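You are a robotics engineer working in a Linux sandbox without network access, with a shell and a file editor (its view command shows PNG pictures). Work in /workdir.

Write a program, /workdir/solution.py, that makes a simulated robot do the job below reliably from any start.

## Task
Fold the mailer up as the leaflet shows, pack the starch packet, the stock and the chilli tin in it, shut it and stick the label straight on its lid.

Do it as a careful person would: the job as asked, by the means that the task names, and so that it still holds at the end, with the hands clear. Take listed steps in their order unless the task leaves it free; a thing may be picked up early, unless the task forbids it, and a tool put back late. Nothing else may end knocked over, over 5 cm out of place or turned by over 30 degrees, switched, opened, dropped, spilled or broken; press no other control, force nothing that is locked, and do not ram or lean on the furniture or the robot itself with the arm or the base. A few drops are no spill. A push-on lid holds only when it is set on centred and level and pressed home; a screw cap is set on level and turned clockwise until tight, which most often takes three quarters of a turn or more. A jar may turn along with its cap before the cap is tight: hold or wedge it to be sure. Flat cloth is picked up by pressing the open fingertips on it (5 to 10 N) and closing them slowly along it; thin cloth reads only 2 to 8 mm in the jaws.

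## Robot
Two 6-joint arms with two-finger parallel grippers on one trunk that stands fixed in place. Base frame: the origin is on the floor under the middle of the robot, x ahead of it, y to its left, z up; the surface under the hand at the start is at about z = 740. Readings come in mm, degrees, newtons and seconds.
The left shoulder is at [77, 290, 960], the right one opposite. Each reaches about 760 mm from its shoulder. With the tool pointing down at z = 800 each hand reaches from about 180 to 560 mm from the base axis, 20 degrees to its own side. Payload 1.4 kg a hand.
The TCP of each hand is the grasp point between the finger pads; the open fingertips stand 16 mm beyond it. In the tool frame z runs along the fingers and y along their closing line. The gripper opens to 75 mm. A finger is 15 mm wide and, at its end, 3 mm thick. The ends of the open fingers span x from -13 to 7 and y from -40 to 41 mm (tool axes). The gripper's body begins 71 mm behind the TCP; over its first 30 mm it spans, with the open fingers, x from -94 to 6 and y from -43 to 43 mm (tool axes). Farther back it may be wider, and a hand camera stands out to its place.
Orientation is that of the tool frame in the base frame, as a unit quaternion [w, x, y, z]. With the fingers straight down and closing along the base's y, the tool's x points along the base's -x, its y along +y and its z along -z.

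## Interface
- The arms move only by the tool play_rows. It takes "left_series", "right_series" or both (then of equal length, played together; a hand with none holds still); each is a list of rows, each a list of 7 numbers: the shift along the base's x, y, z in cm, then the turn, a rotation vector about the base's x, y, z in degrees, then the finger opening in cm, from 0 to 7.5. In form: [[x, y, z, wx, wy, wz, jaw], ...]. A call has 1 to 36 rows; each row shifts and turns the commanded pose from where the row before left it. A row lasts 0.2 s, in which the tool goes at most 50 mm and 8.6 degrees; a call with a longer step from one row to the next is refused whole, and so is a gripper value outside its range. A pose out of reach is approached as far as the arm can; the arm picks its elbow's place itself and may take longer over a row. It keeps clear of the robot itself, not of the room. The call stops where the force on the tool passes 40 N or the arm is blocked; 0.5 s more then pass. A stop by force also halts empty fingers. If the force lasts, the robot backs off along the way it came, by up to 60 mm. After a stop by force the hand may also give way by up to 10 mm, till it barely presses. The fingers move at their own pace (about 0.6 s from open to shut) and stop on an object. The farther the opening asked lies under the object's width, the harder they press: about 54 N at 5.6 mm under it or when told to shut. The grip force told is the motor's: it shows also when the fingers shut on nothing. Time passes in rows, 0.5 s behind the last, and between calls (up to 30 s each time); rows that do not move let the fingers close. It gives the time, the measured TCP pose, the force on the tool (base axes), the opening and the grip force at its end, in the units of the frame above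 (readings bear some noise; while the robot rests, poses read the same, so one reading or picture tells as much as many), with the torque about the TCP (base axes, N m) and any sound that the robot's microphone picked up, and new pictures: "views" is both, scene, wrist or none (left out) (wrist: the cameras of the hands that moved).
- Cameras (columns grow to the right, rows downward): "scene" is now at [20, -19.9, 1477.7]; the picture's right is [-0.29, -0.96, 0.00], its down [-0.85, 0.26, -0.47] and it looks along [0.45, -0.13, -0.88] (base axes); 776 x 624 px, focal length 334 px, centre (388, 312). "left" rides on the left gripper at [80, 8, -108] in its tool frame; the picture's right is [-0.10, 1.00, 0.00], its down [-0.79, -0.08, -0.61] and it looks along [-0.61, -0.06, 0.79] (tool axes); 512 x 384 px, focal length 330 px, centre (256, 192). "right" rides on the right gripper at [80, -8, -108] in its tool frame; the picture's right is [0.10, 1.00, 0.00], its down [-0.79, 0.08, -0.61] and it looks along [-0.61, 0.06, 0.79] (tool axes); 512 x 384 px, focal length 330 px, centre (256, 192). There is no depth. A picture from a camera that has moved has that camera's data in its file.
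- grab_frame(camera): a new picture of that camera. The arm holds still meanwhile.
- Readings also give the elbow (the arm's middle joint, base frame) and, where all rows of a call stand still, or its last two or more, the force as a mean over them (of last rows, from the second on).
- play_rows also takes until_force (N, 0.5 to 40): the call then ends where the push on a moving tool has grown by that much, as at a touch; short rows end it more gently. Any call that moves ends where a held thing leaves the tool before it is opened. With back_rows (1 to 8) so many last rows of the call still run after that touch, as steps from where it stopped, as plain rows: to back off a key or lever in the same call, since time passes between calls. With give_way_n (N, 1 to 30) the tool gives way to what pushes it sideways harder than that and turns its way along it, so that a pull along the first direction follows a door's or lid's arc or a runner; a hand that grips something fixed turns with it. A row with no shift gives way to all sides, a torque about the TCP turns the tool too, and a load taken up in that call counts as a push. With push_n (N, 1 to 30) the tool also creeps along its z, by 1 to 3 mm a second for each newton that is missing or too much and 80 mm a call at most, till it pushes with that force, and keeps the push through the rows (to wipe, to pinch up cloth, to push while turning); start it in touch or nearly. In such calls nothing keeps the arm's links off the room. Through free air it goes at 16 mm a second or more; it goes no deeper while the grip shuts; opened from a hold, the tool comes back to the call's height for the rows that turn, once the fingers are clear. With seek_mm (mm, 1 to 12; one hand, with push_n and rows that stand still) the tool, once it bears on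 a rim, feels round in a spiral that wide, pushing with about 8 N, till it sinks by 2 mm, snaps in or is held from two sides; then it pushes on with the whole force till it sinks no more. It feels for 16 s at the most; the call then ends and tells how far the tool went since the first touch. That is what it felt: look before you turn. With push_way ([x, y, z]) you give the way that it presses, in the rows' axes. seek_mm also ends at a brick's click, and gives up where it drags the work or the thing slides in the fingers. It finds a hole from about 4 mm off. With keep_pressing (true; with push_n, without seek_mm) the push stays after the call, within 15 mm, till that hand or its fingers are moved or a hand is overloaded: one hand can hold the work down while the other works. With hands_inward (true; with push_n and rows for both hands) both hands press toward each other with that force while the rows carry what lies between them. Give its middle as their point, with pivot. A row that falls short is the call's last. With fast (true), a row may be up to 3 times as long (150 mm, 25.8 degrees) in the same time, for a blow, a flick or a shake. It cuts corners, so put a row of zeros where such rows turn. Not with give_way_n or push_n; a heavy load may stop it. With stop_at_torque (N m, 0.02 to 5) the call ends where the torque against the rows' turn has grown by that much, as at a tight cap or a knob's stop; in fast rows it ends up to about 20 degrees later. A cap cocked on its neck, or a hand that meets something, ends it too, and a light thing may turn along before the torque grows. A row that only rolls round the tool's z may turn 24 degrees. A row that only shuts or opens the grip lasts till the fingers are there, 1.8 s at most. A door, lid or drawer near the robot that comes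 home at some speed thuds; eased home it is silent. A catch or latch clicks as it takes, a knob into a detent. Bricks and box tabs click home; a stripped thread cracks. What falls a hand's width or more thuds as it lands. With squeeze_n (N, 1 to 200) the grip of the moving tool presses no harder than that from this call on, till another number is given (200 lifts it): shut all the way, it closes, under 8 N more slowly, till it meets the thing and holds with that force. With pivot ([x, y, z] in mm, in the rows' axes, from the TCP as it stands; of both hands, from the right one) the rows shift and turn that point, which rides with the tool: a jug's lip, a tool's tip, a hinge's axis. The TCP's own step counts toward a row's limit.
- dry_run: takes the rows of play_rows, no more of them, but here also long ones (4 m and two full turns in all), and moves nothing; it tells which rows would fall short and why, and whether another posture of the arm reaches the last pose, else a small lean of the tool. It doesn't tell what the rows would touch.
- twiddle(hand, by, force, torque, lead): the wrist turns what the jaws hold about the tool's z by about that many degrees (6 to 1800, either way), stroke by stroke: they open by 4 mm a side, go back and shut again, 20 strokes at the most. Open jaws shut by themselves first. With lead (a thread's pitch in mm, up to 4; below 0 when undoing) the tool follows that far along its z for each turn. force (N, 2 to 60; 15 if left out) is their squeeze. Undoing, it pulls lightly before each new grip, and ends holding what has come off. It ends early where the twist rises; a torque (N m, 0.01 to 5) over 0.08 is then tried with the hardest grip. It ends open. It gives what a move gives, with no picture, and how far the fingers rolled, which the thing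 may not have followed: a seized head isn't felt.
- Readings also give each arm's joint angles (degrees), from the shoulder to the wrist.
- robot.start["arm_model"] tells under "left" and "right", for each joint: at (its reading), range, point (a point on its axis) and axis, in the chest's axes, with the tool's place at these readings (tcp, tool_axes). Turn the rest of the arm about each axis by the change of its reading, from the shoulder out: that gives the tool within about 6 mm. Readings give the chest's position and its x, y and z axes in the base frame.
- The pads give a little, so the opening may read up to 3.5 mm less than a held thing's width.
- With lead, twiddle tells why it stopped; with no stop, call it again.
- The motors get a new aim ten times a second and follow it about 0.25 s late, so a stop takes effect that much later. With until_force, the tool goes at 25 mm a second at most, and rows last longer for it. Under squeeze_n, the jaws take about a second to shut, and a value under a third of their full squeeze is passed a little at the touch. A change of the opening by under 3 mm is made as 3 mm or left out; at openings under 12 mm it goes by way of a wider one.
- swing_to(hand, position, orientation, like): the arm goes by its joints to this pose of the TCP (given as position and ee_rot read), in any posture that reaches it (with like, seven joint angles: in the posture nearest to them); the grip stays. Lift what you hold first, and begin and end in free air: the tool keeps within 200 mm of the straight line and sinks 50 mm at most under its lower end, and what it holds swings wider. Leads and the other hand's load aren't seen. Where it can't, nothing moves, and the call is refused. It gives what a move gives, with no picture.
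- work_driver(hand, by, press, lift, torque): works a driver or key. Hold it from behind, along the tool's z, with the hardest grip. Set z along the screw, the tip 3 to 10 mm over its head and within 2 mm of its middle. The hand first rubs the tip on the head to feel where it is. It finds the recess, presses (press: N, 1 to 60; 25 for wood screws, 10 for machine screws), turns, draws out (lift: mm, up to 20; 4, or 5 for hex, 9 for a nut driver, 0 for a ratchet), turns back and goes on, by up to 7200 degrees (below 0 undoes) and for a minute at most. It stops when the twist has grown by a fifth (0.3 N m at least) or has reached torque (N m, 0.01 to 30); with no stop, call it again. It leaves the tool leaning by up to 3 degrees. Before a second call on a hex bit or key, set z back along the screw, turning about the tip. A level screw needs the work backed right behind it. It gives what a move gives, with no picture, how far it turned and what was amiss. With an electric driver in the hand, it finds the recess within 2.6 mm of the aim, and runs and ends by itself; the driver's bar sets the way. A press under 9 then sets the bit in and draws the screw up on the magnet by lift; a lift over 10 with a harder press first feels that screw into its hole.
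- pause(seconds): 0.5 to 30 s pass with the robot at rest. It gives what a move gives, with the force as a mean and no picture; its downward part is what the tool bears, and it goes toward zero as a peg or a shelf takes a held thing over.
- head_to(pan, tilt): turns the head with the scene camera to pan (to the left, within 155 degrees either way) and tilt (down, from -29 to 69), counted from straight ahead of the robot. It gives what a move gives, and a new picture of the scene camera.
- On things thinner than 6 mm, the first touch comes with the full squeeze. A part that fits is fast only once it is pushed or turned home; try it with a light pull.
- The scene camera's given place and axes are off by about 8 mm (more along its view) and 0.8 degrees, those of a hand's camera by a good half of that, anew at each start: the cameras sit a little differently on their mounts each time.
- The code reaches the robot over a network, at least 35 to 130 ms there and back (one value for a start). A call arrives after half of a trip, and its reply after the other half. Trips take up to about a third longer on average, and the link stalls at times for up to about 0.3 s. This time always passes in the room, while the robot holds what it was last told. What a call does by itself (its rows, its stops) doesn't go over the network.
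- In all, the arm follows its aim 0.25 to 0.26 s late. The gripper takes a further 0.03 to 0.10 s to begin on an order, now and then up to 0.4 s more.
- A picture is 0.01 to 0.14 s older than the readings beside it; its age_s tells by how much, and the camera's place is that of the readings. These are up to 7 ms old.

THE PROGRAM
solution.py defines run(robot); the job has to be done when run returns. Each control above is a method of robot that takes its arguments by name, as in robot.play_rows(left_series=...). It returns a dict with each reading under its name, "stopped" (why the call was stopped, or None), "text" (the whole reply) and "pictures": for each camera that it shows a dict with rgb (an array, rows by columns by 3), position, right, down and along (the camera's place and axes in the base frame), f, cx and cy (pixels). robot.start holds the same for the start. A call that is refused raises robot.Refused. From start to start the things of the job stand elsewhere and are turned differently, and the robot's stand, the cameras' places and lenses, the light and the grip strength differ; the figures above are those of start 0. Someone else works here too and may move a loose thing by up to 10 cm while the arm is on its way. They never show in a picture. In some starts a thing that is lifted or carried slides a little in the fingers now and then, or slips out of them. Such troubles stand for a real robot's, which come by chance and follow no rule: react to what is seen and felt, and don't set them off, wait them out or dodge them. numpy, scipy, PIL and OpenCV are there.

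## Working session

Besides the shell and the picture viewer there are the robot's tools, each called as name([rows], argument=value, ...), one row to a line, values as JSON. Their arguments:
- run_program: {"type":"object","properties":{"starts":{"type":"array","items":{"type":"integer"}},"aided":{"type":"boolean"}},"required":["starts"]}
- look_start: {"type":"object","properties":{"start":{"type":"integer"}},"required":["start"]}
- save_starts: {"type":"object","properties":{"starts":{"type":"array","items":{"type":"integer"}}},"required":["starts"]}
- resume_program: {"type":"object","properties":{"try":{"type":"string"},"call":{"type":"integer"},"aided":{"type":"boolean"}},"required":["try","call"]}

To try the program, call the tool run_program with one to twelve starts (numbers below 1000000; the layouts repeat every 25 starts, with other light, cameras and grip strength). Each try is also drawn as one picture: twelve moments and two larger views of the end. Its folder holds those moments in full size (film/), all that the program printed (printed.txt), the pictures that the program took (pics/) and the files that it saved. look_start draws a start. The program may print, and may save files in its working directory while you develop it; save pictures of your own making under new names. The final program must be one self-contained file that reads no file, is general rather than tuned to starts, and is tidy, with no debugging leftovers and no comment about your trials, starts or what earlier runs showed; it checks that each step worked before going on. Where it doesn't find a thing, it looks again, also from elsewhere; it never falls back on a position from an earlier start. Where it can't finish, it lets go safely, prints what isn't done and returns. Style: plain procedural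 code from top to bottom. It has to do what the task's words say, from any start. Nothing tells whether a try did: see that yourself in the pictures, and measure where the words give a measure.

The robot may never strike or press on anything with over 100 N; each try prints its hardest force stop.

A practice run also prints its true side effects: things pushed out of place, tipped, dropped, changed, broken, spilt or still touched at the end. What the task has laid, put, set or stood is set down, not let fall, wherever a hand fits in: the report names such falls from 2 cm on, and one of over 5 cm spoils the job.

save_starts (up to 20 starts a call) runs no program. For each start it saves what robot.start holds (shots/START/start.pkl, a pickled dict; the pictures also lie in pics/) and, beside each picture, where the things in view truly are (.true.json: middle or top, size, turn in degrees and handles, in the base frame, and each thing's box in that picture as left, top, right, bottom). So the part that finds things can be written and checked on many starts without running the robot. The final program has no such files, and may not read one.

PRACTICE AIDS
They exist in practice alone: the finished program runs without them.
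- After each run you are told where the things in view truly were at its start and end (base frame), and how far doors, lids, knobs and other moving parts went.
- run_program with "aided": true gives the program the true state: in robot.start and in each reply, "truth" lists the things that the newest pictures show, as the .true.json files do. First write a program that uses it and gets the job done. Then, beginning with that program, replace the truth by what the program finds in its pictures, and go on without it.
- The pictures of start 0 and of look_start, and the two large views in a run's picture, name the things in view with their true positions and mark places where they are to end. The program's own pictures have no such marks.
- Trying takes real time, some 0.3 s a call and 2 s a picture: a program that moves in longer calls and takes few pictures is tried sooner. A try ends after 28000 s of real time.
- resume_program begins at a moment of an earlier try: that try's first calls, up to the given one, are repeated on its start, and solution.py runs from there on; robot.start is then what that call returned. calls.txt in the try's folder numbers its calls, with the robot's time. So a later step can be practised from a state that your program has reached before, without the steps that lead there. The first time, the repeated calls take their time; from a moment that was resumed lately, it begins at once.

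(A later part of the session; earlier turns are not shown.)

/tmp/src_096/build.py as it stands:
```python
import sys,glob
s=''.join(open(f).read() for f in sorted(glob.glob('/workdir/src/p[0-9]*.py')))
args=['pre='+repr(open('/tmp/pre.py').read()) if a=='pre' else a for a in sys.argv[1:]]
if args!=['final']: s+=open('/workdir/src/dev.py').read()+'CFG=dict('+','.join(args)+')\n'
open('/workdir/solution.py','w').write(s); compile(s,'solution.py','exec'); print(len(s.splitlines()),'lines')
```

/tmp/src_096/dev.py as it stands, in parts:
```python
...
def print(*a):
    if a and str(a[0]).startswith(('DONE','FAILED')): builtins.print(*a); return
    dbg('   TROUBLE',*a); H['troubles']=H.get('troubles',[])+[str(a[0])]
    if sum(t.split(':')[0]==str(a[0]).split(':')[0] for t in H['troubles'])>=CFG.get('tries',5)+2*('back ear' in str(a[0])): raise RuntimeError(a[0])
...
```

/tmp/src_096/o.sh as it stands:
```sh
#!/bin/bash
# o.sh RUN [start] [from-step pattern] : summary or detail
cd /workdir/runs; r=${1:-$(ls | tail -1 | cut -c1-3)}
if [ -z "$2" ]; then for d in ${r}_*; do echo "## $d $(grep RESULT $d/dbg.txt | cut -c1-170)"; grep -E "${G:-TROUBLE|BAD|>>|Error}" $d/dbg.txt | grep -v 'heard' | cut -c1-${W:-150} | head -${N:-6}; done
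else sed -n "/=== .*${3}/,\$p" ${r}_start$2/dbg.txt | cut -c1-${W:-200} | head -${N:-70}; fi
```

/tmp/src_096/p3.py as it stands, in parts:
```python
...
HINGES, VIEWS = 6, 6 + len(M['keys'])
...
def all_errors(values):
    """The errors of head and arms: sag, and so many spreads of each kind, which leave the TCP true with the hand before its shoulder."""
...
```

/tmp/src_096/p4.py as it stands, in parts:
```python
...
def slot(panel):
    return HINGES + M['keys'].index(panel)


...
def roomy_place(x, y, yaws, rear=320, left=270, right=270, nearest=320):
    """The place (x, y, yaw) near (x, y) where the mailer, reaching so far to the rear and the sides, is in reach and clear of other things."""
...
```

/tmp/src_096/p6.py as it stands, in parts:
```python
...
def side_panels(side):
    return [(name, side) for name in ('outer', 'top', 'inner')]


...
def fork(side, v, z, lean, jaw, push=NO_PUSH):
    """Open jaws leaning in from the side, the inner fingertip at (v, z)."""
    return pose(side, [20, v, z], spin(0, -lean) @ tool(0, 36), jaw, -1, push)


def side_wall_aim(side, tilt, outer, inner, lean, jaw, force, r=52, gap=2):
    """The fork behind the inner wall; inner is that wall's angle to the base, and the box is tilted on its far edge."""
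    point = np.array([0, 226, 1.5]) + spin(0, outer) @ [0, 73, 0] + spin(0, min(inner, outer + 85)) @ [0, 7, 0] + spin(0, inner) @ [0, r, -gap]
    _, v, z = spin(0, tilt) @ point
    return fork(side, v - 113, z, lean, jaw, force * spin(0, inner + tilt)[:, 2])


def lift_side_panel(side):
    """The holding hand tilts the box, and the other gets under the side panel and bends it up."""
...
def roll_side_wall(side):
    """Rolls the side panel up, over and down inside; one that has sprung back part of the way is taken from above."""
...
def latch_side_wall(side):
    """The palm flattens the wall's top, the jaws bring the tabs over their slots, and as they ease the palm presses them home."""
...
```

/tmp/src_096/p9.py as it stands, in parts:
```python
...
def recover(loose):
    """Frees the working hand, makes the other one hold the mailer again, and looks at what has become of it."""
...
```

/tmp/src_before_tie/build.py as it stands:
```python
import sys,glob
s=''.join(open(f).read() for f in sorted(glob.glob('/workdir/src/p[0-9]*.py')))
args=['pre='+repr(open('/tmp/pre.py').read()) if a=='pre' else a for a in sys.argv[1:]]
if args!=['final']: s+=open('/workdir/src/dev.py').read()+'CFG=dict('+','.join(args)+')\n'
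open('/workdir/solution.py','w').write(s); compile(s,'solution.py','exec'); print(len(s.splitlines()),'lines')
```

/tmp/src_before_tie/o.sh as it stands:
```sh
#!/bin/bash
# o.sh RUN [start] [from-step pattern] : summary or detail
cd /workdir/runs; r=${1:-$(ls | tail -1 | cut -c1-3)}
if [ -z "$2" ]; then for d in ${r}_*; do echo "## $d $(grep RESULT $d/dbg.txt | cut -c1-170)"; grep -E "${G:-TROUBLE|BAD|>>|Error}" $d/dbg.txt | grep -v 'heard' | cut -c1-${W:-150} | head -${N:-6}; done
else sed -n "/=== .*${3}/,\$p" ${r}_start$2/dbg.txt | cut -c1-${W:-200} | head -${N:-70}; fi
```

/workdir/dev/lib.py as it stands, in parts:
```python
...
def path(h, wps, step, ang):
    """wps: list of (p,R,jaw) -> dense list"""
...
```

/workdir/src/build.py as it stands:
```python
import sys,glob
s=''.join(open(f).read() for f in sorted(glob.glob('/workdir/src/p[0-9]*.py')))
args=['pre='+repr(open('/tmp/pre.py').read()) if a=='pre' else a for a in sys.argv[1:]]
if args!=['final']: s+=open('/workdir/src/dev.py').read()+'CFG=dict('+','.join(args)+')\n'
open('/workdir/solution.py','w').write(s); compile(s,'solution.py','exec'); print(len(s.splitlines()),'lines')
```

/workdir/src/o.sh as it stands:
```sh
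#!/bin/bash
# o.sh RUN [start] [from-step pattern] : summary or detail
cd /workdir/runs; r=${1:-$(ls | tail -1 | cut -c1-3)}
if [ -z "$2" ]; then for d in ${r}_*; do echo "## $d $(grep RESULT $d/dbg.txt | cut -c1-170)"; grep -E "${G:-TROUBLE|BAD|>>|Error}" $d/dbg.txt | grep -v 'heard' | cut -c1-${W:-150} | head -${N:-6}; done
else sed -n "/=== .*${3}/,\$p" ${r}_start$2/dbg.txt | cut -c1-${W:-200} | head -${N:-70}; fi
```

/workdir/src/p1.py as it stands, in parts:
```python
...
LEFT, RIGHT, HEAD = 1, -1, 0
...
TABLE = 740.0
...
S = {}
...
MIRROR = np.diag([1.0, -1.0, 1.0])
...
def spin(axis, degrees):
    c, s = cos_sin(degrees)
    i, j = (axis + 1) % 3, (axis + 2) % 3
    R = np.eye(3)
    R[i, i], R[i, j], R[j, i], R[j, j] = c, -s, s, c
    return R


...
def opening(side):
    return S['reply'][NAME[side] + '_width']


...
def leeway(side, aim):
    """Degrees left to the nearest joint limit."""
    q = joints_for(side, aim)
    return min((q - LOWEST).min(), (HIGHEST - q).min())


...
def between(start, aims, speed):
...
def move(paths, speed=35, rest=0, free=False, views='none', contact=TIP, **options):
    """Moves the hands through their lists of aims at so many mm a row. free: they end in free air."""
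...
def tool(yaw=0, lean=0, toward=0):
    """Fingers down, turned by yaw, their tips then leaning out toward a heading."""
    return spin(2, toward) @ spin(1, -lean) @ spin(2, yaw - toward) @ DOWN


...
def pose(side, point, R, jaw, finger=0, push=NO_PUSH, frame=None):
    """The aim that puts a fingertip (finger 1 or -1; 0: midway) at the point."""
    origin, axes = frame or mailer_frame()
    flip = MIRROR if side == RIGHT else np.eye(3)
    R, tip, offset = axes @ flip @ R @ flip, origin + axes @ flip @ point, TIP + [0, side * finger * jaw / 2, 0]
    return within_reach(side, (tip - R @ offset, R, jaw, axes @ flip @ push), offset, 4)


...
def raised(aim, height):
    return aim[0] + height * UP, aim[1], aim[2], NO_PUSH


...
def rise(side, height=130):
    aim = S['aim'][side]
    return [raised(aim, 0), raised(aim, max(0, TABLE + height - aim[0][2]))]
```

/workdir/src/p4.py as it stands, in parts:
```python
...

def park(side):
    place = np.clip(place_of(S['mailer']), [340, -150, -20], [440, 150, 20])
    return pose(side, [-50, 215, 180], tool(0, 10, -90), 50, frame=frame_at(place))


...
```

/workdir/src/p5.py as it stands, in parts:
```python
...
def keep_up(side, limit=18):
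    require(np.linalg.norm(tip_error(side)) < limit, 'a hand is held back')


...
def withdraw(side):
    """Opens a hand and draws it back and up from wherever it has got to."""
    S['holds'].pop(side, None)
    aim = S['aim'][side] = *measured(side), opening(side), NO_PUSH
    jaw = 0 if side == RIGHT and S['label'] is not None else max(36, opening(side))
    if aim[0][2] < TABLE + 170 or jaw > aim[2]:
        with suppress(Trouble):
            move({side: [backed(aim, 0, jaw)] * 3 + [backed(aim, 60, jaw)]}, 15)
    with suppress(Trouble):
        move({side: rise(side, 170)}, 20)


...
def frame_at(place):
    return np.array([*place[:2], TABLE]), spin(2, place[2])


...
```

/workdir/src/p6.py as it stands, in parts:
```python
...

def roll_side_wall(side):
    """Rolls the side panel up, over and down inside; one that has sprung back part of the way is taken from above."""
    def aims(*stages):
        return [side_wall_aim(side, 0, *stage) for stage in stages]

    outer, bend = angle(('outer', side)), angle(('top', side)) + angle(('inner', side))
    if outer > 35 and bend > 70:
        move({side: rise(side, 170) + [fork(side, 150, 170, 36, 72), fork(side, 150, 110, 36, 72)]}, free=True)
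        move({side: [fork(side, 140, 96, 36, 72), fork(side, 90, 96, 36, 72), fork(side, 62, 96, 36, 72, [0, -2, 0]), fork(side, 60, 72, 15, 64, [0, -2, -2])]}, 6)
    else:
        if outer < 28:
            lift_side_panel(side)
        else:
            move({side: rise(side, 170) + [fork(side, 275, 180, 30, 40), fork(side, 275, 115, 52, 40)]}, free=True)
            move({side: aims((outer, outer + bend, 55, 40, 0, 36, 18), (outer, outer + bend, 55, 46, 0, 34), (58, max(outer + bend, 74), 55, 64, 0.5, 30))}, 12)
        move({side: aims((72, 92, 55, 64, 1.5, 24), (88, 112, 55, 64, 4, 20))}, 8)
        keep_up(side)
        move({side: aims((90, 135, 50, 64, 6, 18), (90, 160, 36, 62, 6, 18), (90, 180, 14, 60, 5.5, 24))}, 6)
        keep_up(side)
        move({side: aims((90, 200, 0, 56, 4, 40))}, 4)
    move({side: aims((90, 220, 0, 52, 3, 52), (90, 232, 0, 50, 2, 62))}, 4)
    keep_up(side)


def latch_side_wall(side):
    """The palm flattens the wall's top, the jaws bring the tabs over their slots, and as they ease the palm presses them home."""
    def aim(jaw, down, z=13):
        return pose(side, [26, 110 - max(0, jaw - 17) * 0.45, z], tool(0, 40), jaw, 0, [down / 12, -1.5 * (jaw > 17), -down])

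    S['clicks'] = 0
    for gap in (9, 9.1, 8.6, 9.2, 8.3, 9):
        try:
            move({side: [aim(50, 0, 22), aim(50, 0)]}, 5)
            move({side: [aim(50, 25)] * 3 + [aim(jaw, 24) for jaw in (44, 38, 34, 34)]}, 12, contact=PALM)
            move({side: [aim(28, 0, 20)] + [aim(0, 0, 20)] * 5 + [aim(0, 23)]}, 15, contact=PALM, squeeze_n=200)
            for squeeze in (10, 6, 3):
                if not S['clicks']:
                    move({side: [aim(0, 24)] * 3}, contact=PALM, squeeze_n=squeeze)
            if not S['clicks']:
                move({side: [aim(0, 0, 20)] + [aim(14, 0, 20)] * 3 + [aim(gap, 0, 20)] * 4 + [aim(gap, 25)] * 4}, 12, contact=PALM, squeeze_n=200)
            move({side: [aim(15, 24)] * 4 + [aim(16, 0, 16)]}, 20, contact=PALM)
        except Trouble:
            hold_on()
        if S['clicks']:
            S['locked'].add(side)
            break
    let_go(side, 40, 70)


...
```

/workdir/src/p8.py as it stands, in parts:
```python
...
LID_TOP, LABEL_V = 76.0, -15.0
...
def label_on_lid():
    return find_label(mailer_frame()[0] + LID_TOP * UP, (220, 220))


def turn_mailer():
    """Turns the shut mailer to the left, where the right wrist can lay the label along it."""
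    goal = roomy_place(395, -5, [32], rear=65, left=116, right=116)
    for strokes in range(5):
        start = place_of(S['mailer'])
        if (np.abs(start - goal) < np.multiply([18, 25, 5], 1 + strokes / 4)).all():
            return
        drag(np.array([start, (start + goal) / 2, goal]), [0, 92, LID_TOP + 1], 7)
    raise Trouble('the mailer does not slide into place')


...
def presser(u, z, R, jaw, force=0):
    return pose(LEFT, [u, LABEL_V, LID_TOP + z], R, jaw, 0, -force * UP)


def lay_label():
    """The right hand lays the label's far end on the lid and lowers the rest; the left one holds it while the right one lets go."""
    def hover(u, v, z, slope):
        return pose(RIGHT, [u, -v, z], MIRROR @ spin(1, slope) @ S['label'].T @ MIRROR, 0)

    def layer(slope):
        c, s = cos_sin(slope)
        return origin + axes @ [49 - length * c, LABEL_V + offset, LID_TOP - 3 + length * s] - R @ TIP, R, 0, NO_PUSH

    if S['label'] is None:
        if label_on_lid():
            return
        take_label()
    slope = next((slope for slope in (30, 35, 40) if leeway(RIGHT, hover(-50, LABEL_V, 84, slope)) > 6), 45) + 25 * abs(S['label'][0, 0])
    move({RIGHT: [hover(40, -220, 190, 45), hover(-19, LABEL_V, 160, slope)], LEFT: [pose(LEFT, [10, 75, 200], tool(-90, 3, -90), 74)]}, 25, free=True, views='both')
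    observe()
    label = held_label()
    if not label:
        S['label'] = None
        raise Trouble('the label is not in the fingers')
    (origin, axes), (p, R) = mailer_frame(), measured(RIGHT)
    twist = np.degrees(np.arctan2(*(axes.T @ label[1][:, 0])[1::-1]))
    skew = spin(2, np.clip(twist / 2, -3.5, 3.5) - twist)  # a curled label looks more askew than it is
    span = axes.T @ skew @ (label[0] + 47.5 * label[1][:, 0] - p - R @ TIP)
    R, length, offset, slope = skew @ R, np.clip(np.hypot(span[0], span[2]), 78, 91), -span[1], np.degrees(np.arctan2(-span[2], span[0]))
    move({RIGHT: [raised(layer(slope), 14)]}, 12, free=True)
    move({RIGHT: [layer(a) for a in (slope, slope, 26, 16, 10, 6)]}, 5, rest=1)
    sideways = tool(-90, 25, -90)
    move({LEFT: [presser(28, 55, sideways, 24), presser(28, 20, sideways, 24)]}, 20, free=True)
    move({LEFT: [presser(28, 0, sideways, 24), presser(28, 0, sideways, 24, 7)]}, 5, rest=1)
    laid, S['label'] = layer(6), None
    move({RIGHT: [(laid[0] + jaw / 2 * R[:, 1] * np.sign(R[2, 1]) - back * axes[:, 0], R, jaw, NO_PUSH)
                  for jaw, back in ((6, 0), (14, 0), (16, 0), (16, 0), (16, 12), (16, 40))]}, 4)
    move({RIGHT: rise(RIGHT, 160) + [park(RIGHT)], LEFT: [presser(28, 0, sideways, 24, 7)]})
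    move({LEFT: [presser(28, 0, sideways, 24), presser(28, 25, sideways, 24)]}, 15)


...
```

```bash
cd /workdir; cat > /tmp/w7.py <<'E'
import sys; sys.path.insert(0,'/workdir/src')
from off import *
S.update(errors=all_errors(np.zeros(45)),mailer=np.zeros(VIEWS),tries=0,aim={})
def hover(u, v, z, slope): return pose(RIGHT, [u, -v, z], MIRROR @ spin(1, slope) @ S['label'].T @ MIRROR, 0)
for yaw in (26,30,35,40):
  S['mailer'][[0,1,2,5]]=368,-20,TABLE,yaw; s=''
  for slant in (-20,-16,-8,0,8,14):
    S['label'] = np.array([[0, 1, 0], [0, 0, 1], [1, 0, 0]]) @ spin(2, -slant)
    s+=f' |{slant}: '+' '.join(f"{leeway(RIGHT, hover(-50, LABEL_V, 84, sl)):.0f}" for sl in (30,35,40,45))
  print(yaw,s, '  left', [round(leeway(LEFT,a)) for a in (pose(LEFT, [10, 75, 200], tool(-90, 3, -90), 74),presser(28,0,tool(-90,25,-90),24),presser(40,0,tool(0,5),48),presser(-38,0,tool(0,5),48),pose(LEFT,[30,150,200],tool(-90,25,-90),24))])
E
python3 /tmp/w7.py; grep -h -A12 "=== lay the label" runs/100_start4{01,02,04,08,10,16,24}/dbg.txt | grep -E "lay_label:(1690|1701)|see" | cut -c1-150; python3 /tmp/h3.py 100 | tail -12
```

```text
26  |-20: 4 3 2 1 |-16: 8 7 6 5 |-8: 7 11 13 12 |0: 6 9 12 17 |8: 6 8 12 16 |14: 7 9 13 17   left [9, 51, 18, 25, 36]
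30  |-20: 11 10 9 8 |-16: 9 12 12 12 |-8: 6 10 14 18 |0: 6 9 13 17 |8: 7 10 13 17 |14: 9 11 15 19   left [9, 52, 20, 25, 38]
35  |-20: 8 12 16 16 |-16: 7 10 15 19 |-8: 6 9 13 18 |0: 7 10 13 18 |8: 9 12 15 20 |14: 12 14 18 22   left [9, 53, 22, 24, 39]
40  |-20: 7 10 14 19 |-16: 6 10 14 18 |-8: 7 10 14 18 |0: 8 11 15 20 |8: 12 15 18 22 |14: 15 18 21 25   left [9, 54, 22, 23, 40]
#277 close_in/seek:1303 R[-302 -255 241]e[0 1 1]F[2 -1 0]w70 M[-1 4 0]
#283 lay_label:1690 L[8 71 202]e[-1 0 2]F[-2 2 -2]w74 R[-20 -18 164]e[1 1 4]F[0 -1 1]w0.3 M[-1 4 0] lab[-1 -19 146 -1 44]
   see q=0.54 at [368. -17.  30.] err[-0.9  2.4 -0.9] LW+9 1.0s
#284 lay_label:1701 R[-11 -14 132]e[-4 -2 -8]F[-1 -1 0]w0.3 M[1 -2 1] lab[7 -15 114 0 45]
#278 close_in/seek:1303 R[-292 -267 244]e[0 1 4]F[-1 1 -2]w72 M[0 0 0]
#284 lay_label:1690 L[8 75 201]e[-1 0 1]F[-2 2 -1]w72 R[-21 -19 163]e[-2 -3 3]F[0 -1 2]w0.4 M[0 0 0] lab[1 -19 142 -1 42]
   see q=0.69 at [367. -18.  29.] err[-1.2  2.7 -0. ] TK+11 1.0s
#285 lay_label:1701 R[-12 -12 136]e[-2 0 -5]F[-1 -1 3]w0.4 M[1 -3 0] lab[10 -10 114 1 41]
#285 close_in/seek:1303 R[-311 -246 242]e[-1 1 2]F[2 0 0]w70 M[1 0 1]
#286 close_in/seek:1303 R[-199 -241 240]e[1 -1 0]F[-1 0 -1]w70 M[1 0 1]
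#292 lay_label:1690 L[11 76 199]e[1 0 -1]F[-1 0 0]w74 R[-19 -16 160]e[1 -2 0]F[1 0 2]w0.2 M[1 0 1] lab[0 -17 141 -2 44]
   see q=0.50 at [370. -17.  31.] err[-0.1  3.5 -1.1] TK+10 1.0s
#293 lay_label:1701 R[-8 -10 138]e[-2 0 -3]F[-2 -1 2]w0.2 M[0 -3 1] lab[9 -9 119 0 45]
#292 close_in/seek:1303 R[-302 -258 240]e[1 -2 0]F[2 -1 2]w72 M[0 2 0]
#298 lay_label:1690 L[8 72 201]e[-1 -1 1]F[-3 3 -1]w72 R[-20 -22 156]e[0 -5 -4]F[-1 -1 0]w0.3 M[0 2 0] lab[0 -23 134 -1 48]
   see q=0.56 at [366. -16.  31.] err[-1.   3.3 -0.4] TK+11 1.1s
#299 lay_label:1701 R[-3 -11 145]e[-1 -1 0]F[-1 -2 0]w0.3 M[1 -3 0] lab[17 -10 123 1 47]
#277 close_in/seek:1303 R[-284 -277 243]e[2 -3 3]F[4 0 1]w72 M[0 1 1]
#283 lay_label:1690 L[10 72 200]e[0 -2 0]F[-2 3 -1]w74 R[-20 -18 158]e[-1 -2 -2]F[0 -1 2]w0.3 M[0 1 1] lab[0 -17 138 -1 44]
   see q=0.66 at [367. -16.  26.] err[-1.2  4.  -1.2]  0.6s
#284 lay_label:1701 R[-8 -12 141]e[-1 -1 0]F[-2 -2 2]w0.3 M[1 -4 1] lab[12 -9 120 1 42]
#302 close_in/seek:1303 R[-309 -251 241]e[0 1 1]F[0 1 -1]w72 M[0 0 0]
#308 lay_label:1690 L[9 74 200]e[-1 -1 0]F[-1 1 0]w74 R[-19 -18 163]e[0 -2 3]F[3 1 0]w0.2 M[0 0 0] lab[3 -21 141 -1 41]
   see q=0.71 at [370. -16.  31.] err[-0.8  2.9 -0.5] TK+11 1.1s
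#309 lay_label:1701 R[-9 -6 138]e[0 2 -2]F[-1 -2 3]w0.2 M[1 -3 1] lab[13 -9 117 0 40]
#298 close_in/seek:1303 R[-287 -273 241]e[-1 1 1]F[-2 1 -3]w70 M[-1 0 0]
#304 lay_label:1690 L[11 75 202]e[0 0 2]F[-3 2 -2]w72 R[-19 -17 159]e[0 -2 -1]F[0 -1 2]w0.3 M[-1 0 0] lab[-2 -17 137 -1 46]
   see q=0.62 at [369. -15.  27.] err[ 1.8  5.1 -0.9] TK+10 1.0s
#305 lay_label:1701 R[-2 -11 143]e[-1 0 -1]F[-1 -2 0]w0.3 M[-2 -5 1] lab[15 -9 121 0 44]
401 nom -0.3 fit -1.6 [-12.6   0.1  -1.9] [-1.7  2.9 -0.9] true -1/44 0/45 0/2 0/2 0/5 0/2 0/2 0/2 0/2
402 nom 0.2 fit -4.2 [-4.2 -0.3 -4.5] [-1.1  2.8 -3.4] true -1/42 1/41 1/3 1/3 1/3 1/2 1/2 1/2 1/2
404 nom -0.1 fit -2.8 [-7.2 -0.7 -3.7] [-0.7  1.7 -2. ] true -2/44 0/45 -1/4 -1/4 -1/5 -1/0 -1/1 -1/2 -1/2
408 nom -0.3 fit -4.2 [-6.3 -1.8 -4.5] [-1.   3.4 -2.6] true -1/48 1/47 1/2 1/2 1/2 0/2 0/2 0/2 0/2
410 nom 0.5 fit -3.0 [-7.4  0.5 -4.4] [-1.7  3.5 -2.6] true -1/44 1/42 0/3 0/3 0/2 0/2 0/2 0/2 0/2
414 nom -1.5 fit -2.9 [-11.4  -4.6  -6. ] [-1.   1.9 -0.6] true 0/61 1/60 1/61 1/60 5/48 5/61 80/109 -11/61 28/59
414 nom -1.5 fit -41.2 [-12.  -13.7  -4.9] [ -0.3   3.1 -21.7] true -11/61 28/59 27/28 27/28 27/28 27/28 27/28 27/28 27/59
414 nom -0.7 fit -17.0 [-6.8 -4.8 -5.2] [-0.4  1.8 -8.4] true -4/60 3/61 3/61 3/61 2/59 2/59 170/89 8/61 6/60
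414 nom -0.6 fit 24.4 [-3.7 11.8 -5. ] [-2.   2.5 12.6] true 8/61 6/60 6/60 6/60 10/72 10/71 156/85 9/60 7/63
414 nom -1.0 fit 23.1 [-3.5 12.8 -4.5] [-2.7  1.9 12.4] true 9/60 7/63 7/63 7/63 7/63
416 nom 0.1 fit -3.3 [-4.8 -4.  -5.6] [-1.6  2.8 -2.6] true -1/41 0/40 1/4 1/3 1/2 2/2 2/2 2/2 2/2
424 nom -0.1 fit -2.7 [-9.9 -0.4 -4.7] [-1.3  3.  -1.8] true -1/46 0/44 1/4 0/4 1/2 1/2 1/2 1/2 1/2
```

```bash
cd /workdir; python3 - <<'E'
import sys; sys.path.insert(0,'/tmp'); from sub import *
sub('p4',"""    return pose(side, [-50, 215, 180], tool(0, 10, -90), 50, frame=frame_at(place))""",
"""    return pose(side, [-50, 215, 180], tool(0, 10, -90), 0 if has_label(side) else 50, frame=frame_at(place))""")
sub('p4',"def park(side):","""def has_label(side):
    return side == RIGHT and S['label'] is not None


def park(side):""")
sub('p5',"jaw = 0 if side == RIGHT and S['label'] is not None else max(36, opening(side))","jaw = 0 if has_label(side) else max(36, opening(side))")
sub('p8',"    if S['label'] is None:\n        if label_on_lid():","    if not has_label(RIGHT):\n        if label_on_lid():")
sub('p8',"roomy_place(395, -5, [32], rear=65, left=116, right=116)","roomy_place(395, -5, [37], rear=65, left=116, right=116)")
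sub('p8',"np.multiply([18, 25, 5], 1 + strokes / 4)","np.multiply([18, 25, 6], 1 + strokes / 4)")
sub('p8',"""    move({RIGHT: [raised(layer(slope), 14)]}, 12, free=True)
    move({RIGHT: [layer(a) for a in (slope, slope, 26, 16, 10, 6)]}, 5, rest=1)
    sideways = tool(-90, 25, -90)
""","""    sideways = tool(-90, 25, -90)
    move({LEFT: [pose(LEFT, [30, 130, 190], sideways, 24)]}, free=True)
    move({RIGHT: [raised(layer(slope), 14)]}, 12, free=True)
    move({RIGHT: [layer(a) for a in (slope, slope, 26, 16, 10, 6)]}, 5, rest=1)
""")
between('p6','def roll_side_wall(side):','def latch_side_wall(side):','''def roll_side_wall(side):
    """Rolls the side panel up, over and down inside; one that has sprung back part of the way is taken from above."""
    def aims(*stages):
        return [side_wall_aim(side, 0, *stage) for stage in stages]

    creases = [slot(panel) for panel in side_panels(side)]
    outer, bend = S['mailer'][creases[0]], S['mailer'][creases[1:]].sum()
    if outer > 35 and bend > 70:
        move({side: rise(side, 170) + [fork(side, 150, 170, 36, 72), fork(side, 150, 110, 36, 72)]}, free=True)
        move({side: [fork(side, 140, 96, 36, 72), fork(side, 90, 96, 36, 72), fork(side, 62, 96, 36, 72, [0, -2, 0]), fork(side, 60, 72, 15, 64, [0, -2, -2])]}, 6)
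    else:
        if outer < 28 or side == RIGHT:  # tilting the box keeps the right hand above the feeder
            lift_side_panel(side)
        else:
            move({side: rise(side, 170) + [fork(side, 275, 180, 30, 40), fork(side, 275, 115, 52, 40)]}, free=True)
            move({side: aims((outer, outer + bend, 55, 40, 0, 36, 18), (outer, outer + bend, 55, 46, 0, 34), (58, max(outer + bend, 74), 55, 64, 0.5, 30))}, 12)
        S['mailer'][creases] = 46, 4, 4  # where it would spring back to
        lever = 18 if side == LEFT else 24  # the stiffer left top crease gives first only under a short one
        move({side: aims((72, 92, 55, 64, 1.5, lever + 6), (88, 112, 55, 64, 4, lever + 2))}, 8)
        keep_up(side)
        move({side: aims((90, 135, 50, 64, 6, lever), (90, 160, 36, 62, 6, lever), (90, 180, 14, 60, 5.5, 24))}, 6)
        keep_up(side)
        S['mailer'][creases] = 50, 45, 30
        move({side: aims((90, 175, 14, 68, 2, 46), (90, 200, 0, 64, 4, 49))}, 4)
    move({side: aims((90, 220, 0, 52, 3, 52), (90, 232, 0, 50, 2, 62))}, 4)
    keep_up(side)


''')
E
grep -n "S\['label'\]" src/p*.py | cut -c1-140; sed -n '/=== fold the left side wall/,/=== fold the right side/p' runs/100_start416/dbg.txt | grep -n -E "ease_lid|roll_side" | head -8 | cut -c1-120;  python3 src/build.py override=False "until='pack the starch packet'"
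```

```text
src/p4.py:54:    return side == RIGHT and S['label'] is not None
src/p8.py:242:    S['label'] = np.array([[0, 1, 0], [0, 0, 1], [1, 0, 0]]) @ spin(2, -slant)
src/p8.py:249:    axes = R @ S['label'] @ spin(1, 8)
src/p8.py:264:        return pose(RIGHT, [u, -v, z], MIRROR @ spin(1, slope) @ S['label'].T @ MIRROR, 0)
src/p8.py:274:    slope = next((slope for slope in (30, 35, 40) if leeway(RIGHT, hover(-50, LABEL_V, 84, slope)) > 6), 45) + 25 * abs(S['lab
src/p8.py:279:        S['label'] = None
src/p8.py:292:    laid, S['label'] = layer(6), None
35:#151 fold_side_wall/ease_lid:1065 L[21 -1 236]e[1 1 -2]F[-2 3 0]w0.0 M[-1 -2 -1]
36:#152 fold_side_wall/ease_lid:1066 L[67 -3 239]e[-2 -1 1]F[3 -2 0]w0.0 M[-1 -2 -1] LID=-7
37:#153 fold_side_wall/ease_lid:1067 L[-23 148 240]e[-3 -4 2]F[1 -2 -1]w0.0 M[-1 -2 -1]
38:#154 ease_lid/look:658 L[-53 214 181]e[-1 -3 1]F[-4 1 -1]w50 M[-1 -2 -1]
40:#155 fold_side_wall/roll_side_wall:1140 L[18 290 98]e[-2 0 -1]F[0 0 2]w40 M[-2 -2 0]
41:#156 fold_side_wall/roll_side_wall:1141 L[21 186 73]e[1 1 1]F[-1 0 -3]w64 M[-2 -2 0] LO=63
42:#157 fold_side_wall/roll_side_wall:1142 L[24 130 75]e[3 2 1]F[0 5 3]w64 M[-2 -2 0] LO=85 LT=15 LI=14 LW=-3
43:#158 fold_side_wall/roll_side_wall:1144 L[24 120 74]e[3 6 4]F[-4 4 9]w61 M[-2 -2 0] LO=88 LT=69.4
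1903 lines
```

resume_program(try="100_start416", call=154, aided=true)

```text
start 416: the program ran to its end; ended at 586 s after 48 calls; force stops 0; side effects: none; picture: runs/101_start416/film.png
truly, at the start (base frame, mm): mailer middle [349.0, -95.0, 741.0], turned -67.0 degrees; starch packet middle [443.0, 329.0, 754.0], turned -92.0 degrees; mailer inside top [353.0, -93.0, 743.0], turned -67.0 degrees; stock middle [532.0, 322.0, 754.0], turned -92.0 degrees; chilli tin middle [353.0, 337.0, 754.0], turned -95.0 degrees; label middle [351.0, -449.0, 815.0], turned -116.0 degrees; mailer front wall middle [259.0, -133.0, 741.0], turned to 0.0 degrees (shut 90.0, open 0.0); mailer left front ear middle [207.0, -5.0, 741.0], turned to -0.0 degrees (shut 90.0, open 0.0); mailer left outer wall middle [291.0, 43.0, 741.0], turned to 0.0 degrees (shut 90.0, open 0.0); mailer left wall top middle [276.0, 80.0, 741.0], turned to 0.0 degrees (shut 90.0, open 0.0); mailer right front ear middle [314.0, -259.0, 741.0], turned to -0.0 degrees (shut 90.0, open 0.0); mailer back wall middle [440.0, -57.0, 741.0], turned to -0.0 degrees (shut 90.0, open 0.0); mailer left back ear middle [385.0, 70.0, 741.0], turned to 0.0 degrees (shut 90.0, open 0.0); mailer left inner wall middle [260.0, 116.0, 741.0], turned to 0.0 degrees (shut 90.0, open 0.0); mailer right outer wall middle [408.0, -233.0, 741.0], turned to 0.0 degrees (shut 90.0, open 0.0); mailer right wall top middle [423.0, -270.0, 741.0], turned to 0.0 degrees (shut 90.0, open 0.0)
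truly, at the end (base frame, mm): mailer middle [373.0, -21.0, 741.0], turned -89.0 degrees; starch packet middle [443.0, 329.0, 754.0], turned -92.0 degrees; mailer inside top [377.0, -21.0, 743.0], turned -89.0 degrees; stock middle [532.0, 322.0, 754.0], turned -92.0 degrees; chilli tin middle [353.0, 337.0, 754.0], turned -95.0 degrees; label middle [351.0, -449.0, 815.0], turned -116.0 degrees; mailer left lid wing middle [440.0, 110.0, 874.0], turned to -1.3 degrees (shut 90.0, open 0.0); mailer left wall top middle [370.0, 89.0, 815.0], turned to 88.7 degrees (shut 90.0, open 0.0); mailer right lid wing middle [445.0, -149.0, 874.0], turned to 0.0 degrees (shut 90.0, open 0.0); mailer right wall top middle [376.0, -131.0, 815.0], turned to 90.2 degrees (shut 90.0, open 0.0); mailer left front ear middle [336.0, 88.0, 777.0], turned to 89.5 degrees (shut 90.0, open 0.0); mailer left outer wall middle [370.0, 93.0, 778.0], turned to 89.6 degrees (shut 90.0, open 0.0); mailer right front ear middle [341.0, -132.0, 777.0], turned to 89.5 degrees (shut 90.0, open 0.0); mailer left inner wall middle [371.0, 85.0, 779.0], turned to 90.8 degrees (shut 90.0, open 0.0); mailer right outer wall middle [376.0, -134.0, 778.0], turned to 89.6 degrees (shut 90.0, open 0.0); mailer right inner wall middle [376.0, -127.0, 779.0], turned to 89.3 degrees (shut 90.0, open 0.0)
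truly, parts that move: mailer front wall turns from 90 (shut) to 0 (open) degrees: 0 at the start, 0 to 161.8 on the way, 89.2 at the end; mailer left front ear turns from 90 (shut) to 0 (open) degrees: -0 at the start, -78.8 to 164.5 on the way, 89.5 at the end; mailer left outer wall turns from 90 (shut) to 0 (open) degrees: 0 at the start, -11.2 to 90.4 on the way, 89.6 at the end; mailer left wall top turns from 90 (shut) to 0 (open) degrees: 0 at the start, -4.1 to 90.2 on the way, 88.7 at the end; mailer right front ear turns from 90 (shut) to 0 (open) degrees: -0 at the start, -78.8 to 164.5 on the way, 89.5 at the end; mailer back wall turns from 90 (shut) to 0 (open) degrees: -0 at the start, -0.2 to 92.2 on the way, 89.8 at the end; mailer left back ear turns from 90 (shut) to 0 (open) degrees: 0 at the start, 0 to 172 on the way, 89.6 at the end; mailer left inner wall turns from 90 (shut) to 0 (open) degrees: 0 at the start, -3.4 to 110.5 on the way, 90.8 at the end
DONE
```

resume_program(try="100_start412", call=184, aided=true)

```text
start 412: the program ran to its end; ended at 581 s after 20 calls; force stops 0; side effects: none; picture: runs/102_start412/film.png
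truly, at the start (base frame, mm): mailer middle [379.0, 75.0, 741.0], turned -123.0 degrees; starch packet middle [370.0, 480.0, 754.0], turned -69.0 degrees; mailer inside top [382.0, 73.0, 743.0], turned -123.0 degrees; stock middle [455.0, 507.0, 754.0], turned -69.0 degrees; chilli tin middle [284.0, 452.0, 754.0], turned -72.0 degrees; label middle [334.0, -302.0, 815.0], turned -87.0 degrees; label feeder middle [369.0, -301.0, 777.0], turned -87.0 degrees; mailer right lid wing middle [472.0, -139.0, 741.0], turned to 0.0 degrees (shut 90.0, open 0.0); mailer right back ear middle [386.0, -93.0, 741.0], turned to 0.0 degrees (shut 90.0, open 0.0); mailer right inner wall middle [255.0, -117.0, 741.0], turned to 0.0 degrees (shut 90.0, open 0.0); mailer left front ear middle [372.0, 243.0, 741.0], turned to -0.0 degrees (shut 90.0, open 0.0); mailer right wall top middle [276.0, -84.0, 741.0], turned to 0.0 degrees (shut 90.0, open 0.0); mailer right outer wall middle [298.0, -51.0, 741.0], turned to 0.0 degrees (shut 90.0, open 0.0); mailer front wall middle [297.0, 128.0, 741.0], turned to 0.0 degrees (shut 90.0, open 0.0); mailer left outer wall middle [460.0, 201.0, 741.0], turned to 0.0 degrees (shut 90.0, open 0.0); mailer lid middle [542.0, -30.0, 741.0], turned to -0.0 degrees (shut 90.0, open 0.0)
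truly, at the end (base frame, mm): mailer middle [375.0, -20.0, 741.0], turned -90.0 degrees; starch packet middle [370.0, 480.0, 754.0], turned -69.0 degrees; mailer inside top [379.0, -20.0, 743.0], turned -90.0 degrees; stock middle [455.0, 507.0, 754.0], turned -69.0 degrees; chilli tin middle [284.0, 452.0, 754.0], turned -72.0 degrees; label middle [334.0, -302.0, 815.0], turned -87.0 degrees; mailer right lid wing middle [445.0, -150.0, 874.0], turned to -0.3 degrees (shut 90.0, open 0.0); mailer left lid wing middle [446.0, 109.0, 874.0], turned to -1.4 degrees (shut 90.0, open 0.0); mailer left wall top middle [375.0, 90.0, 815.0], turned to 89.4 degrees (shut 90.0, open 0.0); mailer right wall top middle [374.0, -131.0, 814.0], turned to 90.4 degrees (shut 90.0, open 0.0); label feeder middle [369.0, -301.0, 777.0], turned -87.0 degrees; mailer left front ear middle [341.0, 90.0, 777.0], turned to 89.5 degrees (shut 90.0, open 0.0); mailer right front ear middle [340.0, -130.0, 777.0], turned to 89.5 degrees (shut 90.0, open 0.0); mailer left outer wall middle [375.0, 93.0, 778.0], turned to 89.6 degrees (shut 90.0, open 0.0); mailer right outer wall middle [374.0, -134.0, 778.0], turned to 89.6 degrees (shut 90.0, open 0.0); mailer left inner wall middle [375.0, 86.0, 779.0], turned to 90.0 degrees (shut 90.0, open 0.0)
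truly, parts that move: mailer right lid wing turns from 90 (shut) to 0 (open) degrees: 0 at the start, -0.4 to 0.1 on the way, -0.3 at the end; mailer right back ear turns from 90 (shut) to 0 (open) degrees: 0 at the start, 0 to 171.4 on the way, 89.5 at the end; mailer right inner wall turns from 90 (shut) to 0 (open) degrees: 0 at the start, -1.6 to 108.6 on the way, 89 at the end; mailer left front ear turns from 90 (shut) to 0 (open) degrees: -0 at the start, -77.4 to 164.2 on the way, 89.5 at the end; mailer right wall top turns from 90 (shut) to 0 (open) degrees: 0 at the start, -2.1 to 99.4 on the way, 90.4 at the end; mailer right outer wall turns from 90 (shut) to 0 (open) degrees: 0 at the start, 0 to 90.3 on the way, 89.6 at the end; mailer front wall turns from 90 (shut) to 0 (open) degrees: 0 at the start, 0 to 161.3 on the way, 89.2 at the end; mailer left outer wall turns from 90 (shut) to 0 (open) degrees: 0 at the start, -8 to 90.3 on the way, 89.6 at the end
DONE
```

```bash
cd /workdir; N=16 W=170 src/o.sh 101 416 "left side wall"; grep -A14 "=== fold the right side" runs/101_start416/dbg.txt | tail -7 | cut -c1-170; N=16 W=170 src/o.sh 102 412 "right side wall"; src/o.sh 101; src/o.sh 102
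```

```text
=== fold the left side wall: call 154 t=453.9
#155 fold_side_wall/roll_side_wall:1145 L[19 290 99]e[-1 0 0]F[0 -1 1]w40 R[29 -109 29]e[-7 -2 -9]F[2 1 14]w2.0 M[-2 -2 0] FW=86 BW=92 LID=-7 LFE=90 LBE=90 LO=41 RFE=86 R
#156 fold_side_wall/roll_side_wall:1146 L[20 185 72]e[0 1 0]F[2 1 -2]w64 M[-2 -2 0] LO=63
#157 fold_side_wall/roll_side_wall:1149 L[22 130 74]e[1 2 0]F[-1 5 2]w64 M[-2 -2 0] LO=85 LT=15 LI=14 LW=-3
#158 fold_side_wall/roll_side_wall:1151 L[22 120 72]e[2 6 2]F[-3 5 7]w61 M[-1 -3 0] LO=90 LT=41 LI=54
#159 fold_side_wall/roll_side_wall:1154 L[24 103 60]e[4 8 0]F[-1 2 4]w65 M[-1 -3 0] LI=77.3
#160 fold_side_wall/roll_side_wall:1155 L[21 100 26]e[1 6 -1]F[1 0 3]w51 M[-1 -3 0] LI=105.8
#161 fold_side_wall/latch_side_wall:1167 L[26 91 23]e[0 -8 10]F[-2 1 8]w48 M[-1 -3 0]
#162 fold_side_wall/latch_side_wall:1168 L[25 103 16]e[-1 -3 3]F[-4 -2 27]w34 M[-1 -3 0] LO=89 LT=76.0 LI=81.9
#163 fold_side_wall/latch_side_wall:1169 L[24 115 11]e[-3 2 -2]F[-4 -1 28]w8.4/58 M[-2 -3 0] LO=90 LT=69.5 LI=110.5
#164 fold_side_wall/latch_side_wall:1172 L[25 115 11]e[-2 1 -2]F[-5 -1 30]w9.0/12 M[-2 -3 0] LT=72.7 LI=107.5
#165 fold_side_wall/latch_side_wall:1172 L[24 115 11]e[-3 2 -2]F[-6 0 29]w9.2/8 M[-2 -3 0] LT=80.1 LI=100.1
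#166 fold_side_wall/latch_side_wall:1172 L[24 115 11]e[-3 2 -2]F[-5 0 29]w9.2/7 M[-2 -3 0] LT=80.5
   >> heard click, click
#167 fold_side_wall/latch_side_wall:1175 L[30 111 19]e[3 -2 3]F[0 0 0]w15 M[-2 -3 0] LO=90 LT=90.2 LI=89.3
#168 latch_side_wall/let_go:781 L[-19 114 69]e[-1 1 0]F[2 -1 -2]w40 M[-2 -3 0]
#180 roll_side_wall/lift_side_panel:1109 L[-11 117 32]e[-1 1 -4]F[-1 -1 8]w8.6/58 R[-42 -233 180]e[1 -1 0]F[-2 0 -1]w50 M[-1 18 0]t32 RO=0
#181 roll_side_wall/lift_side_panel:1110 R[23 -316 121]e[1 4 -1]F[-1 0 3]w64 M[-1 18 0]t32
#182 roll_side_wall/lift_side_panel:1112 R[21 -239 120]e[-1 -3 0]F[0 -1 2]w64 M[-1 18 0]t32 RO=8
#183 roll_side_wall/lift_side_panel:1114 L[-11 112 38]e[-1 0 -4]F[-1 2 18]w8.6/58 R[18 -190 70]e[1 -4 0]F[0 -2 2]w64 M[0 0 1]t1 RO=56 RT=4 RI=3
#184 fold_side_wall/roll_side_wall:1149 R[16 -123 82]e[-2 1 2]F[-1 -3 3]w64 M[0 0 1]t1 RFE=90 RO=90 RT=10 RI=8
#185 fold_side_wall/roll_side_wall:1151 R[15 -116 64]e[-2 -4 -6]F[-1 -2 3]w61 M[1 0 1] RT=98.4
#186 fold_side_wall/roll_side_wall:1154 R[15 -103 57]e[-2 -11 -3]F[-2 -3 4]w65 M[1 0 1] RT=99.8 RI=24
=== fold the right side wall: call 184 t=525.1
#185 roll_side_wall/lift_side_panel:1109 L[-10 121 36]e[0 3 1]F[-1 0 11]w8.8/50 R[-47 -227 180]e[0 2 0]F[-3 -2 -1]w50 M[0 18 0]t31 FW=88 BW=90 LID=-8 LFE=90 LBE=90 LO=90 
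#186 roll_side_wall/lift_side_panel:1110 R[19 -321 123]e[1 -2 1]F[0 0 2]w64 M[0 18 0]t31
#187 roll_side_wall/lift_side_panel:1112 R[19 -236 123]e[0 0 2]F[0 0 1]w64 M[0 18 0]t31 RO=8
#188 roll_side_wall/lift_side_panel:1114 L[-13 113 39]e[-3 0 -3]F[0 1 14]w8.8/50 R[18 -189 68]e[-1 -1 -2]F[0 -1 3]w64 M[0 1 0]t1 LO=90 RO=56 RT=4 RI=3
#189 fold_side_wall/roll_side_wall:1149 R[14 -126 75]e[-5 0 -5]F[-1 -4 3]w64 M[0 2 0]t1 RFE=90 RO=90 RT=9 RI=7
#190 fold_side_wall/roll_side_wall:1151 R[8 -114 60]e[-8 0 -10]F[-2 -2 6]w61 M[1 2 1] LO=90 RO=89 RT=98.2 RI=14
#191 fold_side_wall/roll_side_wall:1154 R[11 -97 50]e[-5 -2 -10]F[-2 -1 2]w65 M[1 2 1] RO=90 RT=99.4 RI=24
#192 fold_side_wall/roll_side_wall:1155 R[14 -97 25]e[-2 -3 -3]F[0 1 3]w52 M[1 2 1] RI=48
#193 fold_side_wall/latch_side_wall:1167 R[26 -87 20]e[3 11 7]F[0 0 4]w49 M[1 2 1] RT=98.8
#194 fold_side_wall/latch_side_wall:1168 R[23 -100 13]e[1 6 0]F[-2 2 24]w34 M[1 2 1] RI=60
#195 fold_side_wall/latch_side_wall:1169 R[23 -111 12]e[2 2 -1]F[-5 0 26]w8.6/38 M[2 2 1] RT=71.5 RI=108.6
#196 fold_side_wall/latch_side_wall:1172 R[22 -111 10]e[1 2 -3]F[-4 0 27]w9.3/9 M[2 2 1] RT=90.5 RI=89.9
   >> heard click, click
#197 fold_side_wall/latch_side_wall:1175 R[26 -108 19]e[5 5 3]F[-1 -1 0]w15 M[2 2 1] RO=90 RI=89.0
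#198 latch_side_wall/let_go:781 R[-24 -112 70]e[0 0 0]F[2 4 -2]w40 M[2 2 1]
## 101_start416 RESULT DONE
   VISION BAD q=0.66 at [421. -38.  -2.] err[ 2.3  0.5 -0.2] LT-27 2.2s
## 102_start412 RESULT DONE
```

```bash
cd /workdir; cat > /tmp/pre.py <<'E'
S['tries']=0
lift_side_panel(RIGHT)
S['mailer'][[slot(p) for p in side_panels(RIGHT)]]=46,4,4
move({RIGHT:[side_wall_aim(RIGHT,0,*s) for s in ((72, 92, 55, 64, 1.5, 24), (88, 112, 55, 64, 4, 20))]},8)
recover(side_panels(RIGHT))
E
python3 src/build.py override=False "until='pack the starch packet'" pre
```

```text
1903 lines
```

resume_program(try="100_start412", call=184, aided=true)

```text
start 412: the program ran to its end; ended at 604 s after 29 calls; force stops 0; side effects: none; picture: runs/103_start412/film.png
truly, at the start (base frame, mm): mailer middle [379.0, 75.0, 741.0], turned -123.0 degrees; starch packet middle [370.0, 480.0, 754.0], turned -69.0 degrees; mailer inside top [382.0, 73.0, 743.0], turned -123.0 degrees; stock middle [455.0, 507.0, 754.0], turned -69.0 degrees; chilli tin middle [284.0, 452.0, 754.0], turned -72.0 degrees; label middle [334.0, -302.0, 815.0], turned -87.0 degrees; label feeder middle [369.0, -301.0, 777.0], turned -87.0 degrees; mailer right lid wing middle [472.0, -139.0, 741.0], turned to 0.0 degrees (shut 90.0, open 0.0); mailer right back ear middle [386.0, -93.0, 741.0], turned to 0.0 degrees (shut 90.0, open 0.0); mailer right inner wall middle [255.0, -117.0, 741.0], turned to 0.0 degrees (shut 90.0, open 0.0); mailer left front ear middle [372.0, 243.0, 741.0], turned to -0.0 degrees (shut 90.0, open 0.0); mailer right wall top middle [276.0, -84.0, 741.0], turned to 0.0 degrees (shut 90.0, open 0.0); mailer right outer wall middle [298.0, -51.0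, 741.0], turned to 0.0 degrees (shut 90.0, open 0.0); mailer front wall middle [297.0, 128.0, 741.0], turned to 0.0 degrees (shut 90.0, open 0.0); mailer left outer wall middle [460.0, 201.0, 741.0], turned to 0.0 degrees (shut 90.0, open 0.0); mailer lid middle [542.0, -30.0, 741.0], turned to -0.0 degrees (shut 90.0, open 0.0)
truly, at the end (base frame, mm): mailer middle [375.0, -23.0, 741.0], turned -90.0 degrees; starch packet middle [370.0, 480.0, 754.0], turned -69.0 degrees; mailer inside top [379.0, -23.0, 743.0], turned -90.0 degrees; stock middle [455.0, 507.0, 754.0], turned -69.0 degrees; chilli tin middle [284.0, 452.0, 754.0], turned -72.0 degrees; label middle [334.0, -302.0, 815.0], turned -87.0 degrees; mailer right lid wing middle [445.0, -152.0, 874.0], turned to -0.3 degrees (shut 90.0, open 0.0); mailer left lid wing middle [446.0, 107.0, 874.0], turned to -1.3 degrees (shut 90.0, open 0.0); mailer right wall top middle [375.0, -133.0, 815.0], turned to 90.3 degrees (shut 90.0, open 0.0); mailer left wall top middle [375.0, 88.0, 815.0], turned to 89.6 degrees (shut 90.0, open 0.0); label feeder middle [369.0, -301.0, 777.0], turned -87.0 degrees; mailer right front ear middle [341.0, -133.0, 777.0], turned to 89.5 degrees (shut 90.0, open 0.0); mailer left front ear middle [341.0, 87.0, 777.0], turned to 89.5 degrees (shut 90.0, open 0.0); mailer right outer wall middle [375.0, -136.0, 778.0], turned to 89.6 degrees (shut 90.0, open 0.0); mailer left outer wall middle [375.0, 91.0, 778.0], turned to 89.6 degrees (shut 90.0, open 0.0); mailer right inner wall middle [375.0, -129.0, 778.0], turned to 89.1 degrees (shut 90.0, open 0.0)
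truly, parts that move: mailer right lid wing turns from 90 (shut) to 0 (open) degrees: 0 at the start, -0.3 to 0 on the way, -0.3 at the end; mailer right back ear turns from 90 (shut) to 0 (open) degrees: 0 at the start, 0 to 90 on the way, 89.5 at the end; mailer right inner wall turns from 90 (shut) to 0 (open) degrees: 0 at the start, -1.6 to 110.8 on the way, 89.1 at the end; mailer left front ear turns from 90 (shut) to 0 (open) degrees: -0 at the start, -0 to 90 on the way, 89.5 at the end; mailer right wall top turns from 90 (shut) to 0 (open) degrees: 0 at the start, -2 to 99.5 on the way, 90.3 at the end; mailer right outer wall turns from 90 (shut) to 0 (open) degrees: 0 at the start, 0 to 90.3 on the way, 89.6 at the end; mailer front wall turns from 90 (shut) to 0 (open) degrees: 0 at the start, 0 to 89.1 on the way, 89.1 at the end; mailer left outer wall turns from 90 (shut) to 0 (open) degrees: 0 at the start, 0 to 90.3 on the way, 89.6 at the end
DONE
```

```bash
cd /workdir; N=30 W=170 src/o.sh 103 412 "pre"; src/o.sh 103
```

```text
=== pre
#185 lift_side_panel:1109 L[-10 120 36]e[0 3 1]F[1 1 12]w8.8/50 R[-47 -228 180]e[0 2 0]F[-3 -2 -1]w50 M[0 19 0]t31 FW=88 BW=90 LID=-8 LFE=90 LBE=90 LO=90 LT=90.2 LI=90.2 
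#186 lift_side_panel:1110 R[18 -322 122]e[0 -2 0]F[-1 1 1]w64 M[0 19 0]t31
#187 lift_side_panel:1112 R[20 -237 123]e[2 -1 2]F[0 -1 1]w64 M[0 19 0]t31 RO=8
#188 lift_side_panel:1114 L[-13 113 39]e[-3 0 -3]F[-1 1 15]w8.8/50 R[19 -188 69]e[0 -1 -1]F[0 -1 2]w64 M[0 1 0]t1 LO=90 RO=56 RT=4 RI=3
#189 <module>:4 R[17 -127 70]e[-2 0 -4]F[0 -4 2]w64 M[0 1 0]t1 RFE=90 RO=90 RT=8
#190 recover/withdraw:791 R[-16 -167 98]e[3 1 0]F[1 0 -1]w64 M[0 2 0]t1 RO=74 RT=3
#191 recover/withdraw:793 R[-17 -170 163]e[1 -2 1]F[0 1 -2]w64 M[0 2 0]t1
#192 recover/hold_on:750 L[-12 112 40]e[-1 0 -2]F[-2 0 12]w8.8/50 M[0 2 0]
#193 recover/look:662 R[-50 -217 180]e[2 0 0]F[2 0 -1]w51 M[0 2 0]
   see q=0.59 at [409.  62.  -1.] err[-0.7 -0.9 -0.1]  1.5s
=== fold the right side wall: call 193 t=547.0
#194 roll_side_wall/lift_side_panel:1109 L[-11 121 36]e[0 4 0]F[-3 0 9]w8.8/50 R[-51 -234 180]e[2 0 0]F[-1 0 0]w51 M[2 18 0]t31 LO=90
#195 roll_side_wall/lift_side_panel:1110 R[19 -318 121]e[0 1 -1]F[0 -1 1]w63 M[2 18 0]t31
#196 roll_side_wall/lift_side_panel:1112 R[16 -235 123]e[-2 0 3]F[-1 0 2]w63 M[2 18 0]t31 RO=43
#197 roll_side_wall/lift_side_panel:1114 L[-13 112 40]e[-2 1 -2]F[-1 0 15]w8.8/50 R[15 -186 70]e[-4 2 0]F[-1 -2 2]w63 M[1 2 0] LO=90 RO=61
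#198 fold_side_wall/roll_side_wall:1149 R[15 -125 79]e[-5 0 -1]F[0 -3 4]w63 M[1 2 0] LI=89.8 RO=90 RT=9 RI=7
#199 fold_side_wall/roll_side_wall:1151 R[14 -114 62]e[-5 -1 -8]F[-1 -2 4]w60 M[1 2 0] RT=99.2 RI=10
#200 fold_side_wall/roll_side_wall:1154 R[15 -99 54]e[-4 -6 -7]F[-1 -1 4]w65 M[1 2 0] RI=23
#201 fold_side_wall/roll_side_wall:1155 R[17 -98 27]e[-2 -5 -1]F[0 2 2]w52 M[1 2 0] RI=48
#202 fold_side_wall/latch_side_wall:1167 R[27 -88 22]e[1 9 9]F[-1 -1 3]w49 M[1 2 0] RI=46
#203 fold_side_wall/latch_side_wall:1168 R[24 -100 13]e[-1 4 0]F[-4 3 23]w34 M[1 2 0] RI=60
#204 fold_side_wall/latch_side_wall:1169 R[23 -111 13]e[-1 2 0]F[-6 0 26]w8.3/50 M[2 3 0] LT=90.8 RT=69.3 RI=110.8
#205 fold_side_wall/latch_side_wall:1172 R[22 -112 11]e[-2 1 -2]F[-5 2 26]w9.3/9 M[2 3 0] RO=90 RT=90.0 RI=90.4
   >> heard click, click
#206 fold_side_wall/latch_side_wall:1175 R[27 -107 19]e[3 4 3]F[-3 -1 1]w15 M[2 2 0] RI=89.1
#207 latch_side_wall/let_go:781 R[-19 -113 71]e[1 -1 1]F[3 2 -1]w40 M[2 2 0]
#208 fold_side_wall:1200 R[-20 -113 156]e[1 -1 0]F[1 0 -1]w40 M[2 2 0]
#209 fold_side_wall/look:662 R[-54 -219 182]e[-2 -2 2]F[-4 -1 -1]w50 M[2 2 0]
   see q=0.70 at [409.  64.  -0.] err[-1.1  0.1  0.4]  2.1s
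## 103_start412 RESULT DONE
```

```bash
cd /workdir; cp -r src /tmp/src_103; python3 src/build.py override=False
```

```text
1903 lines
```

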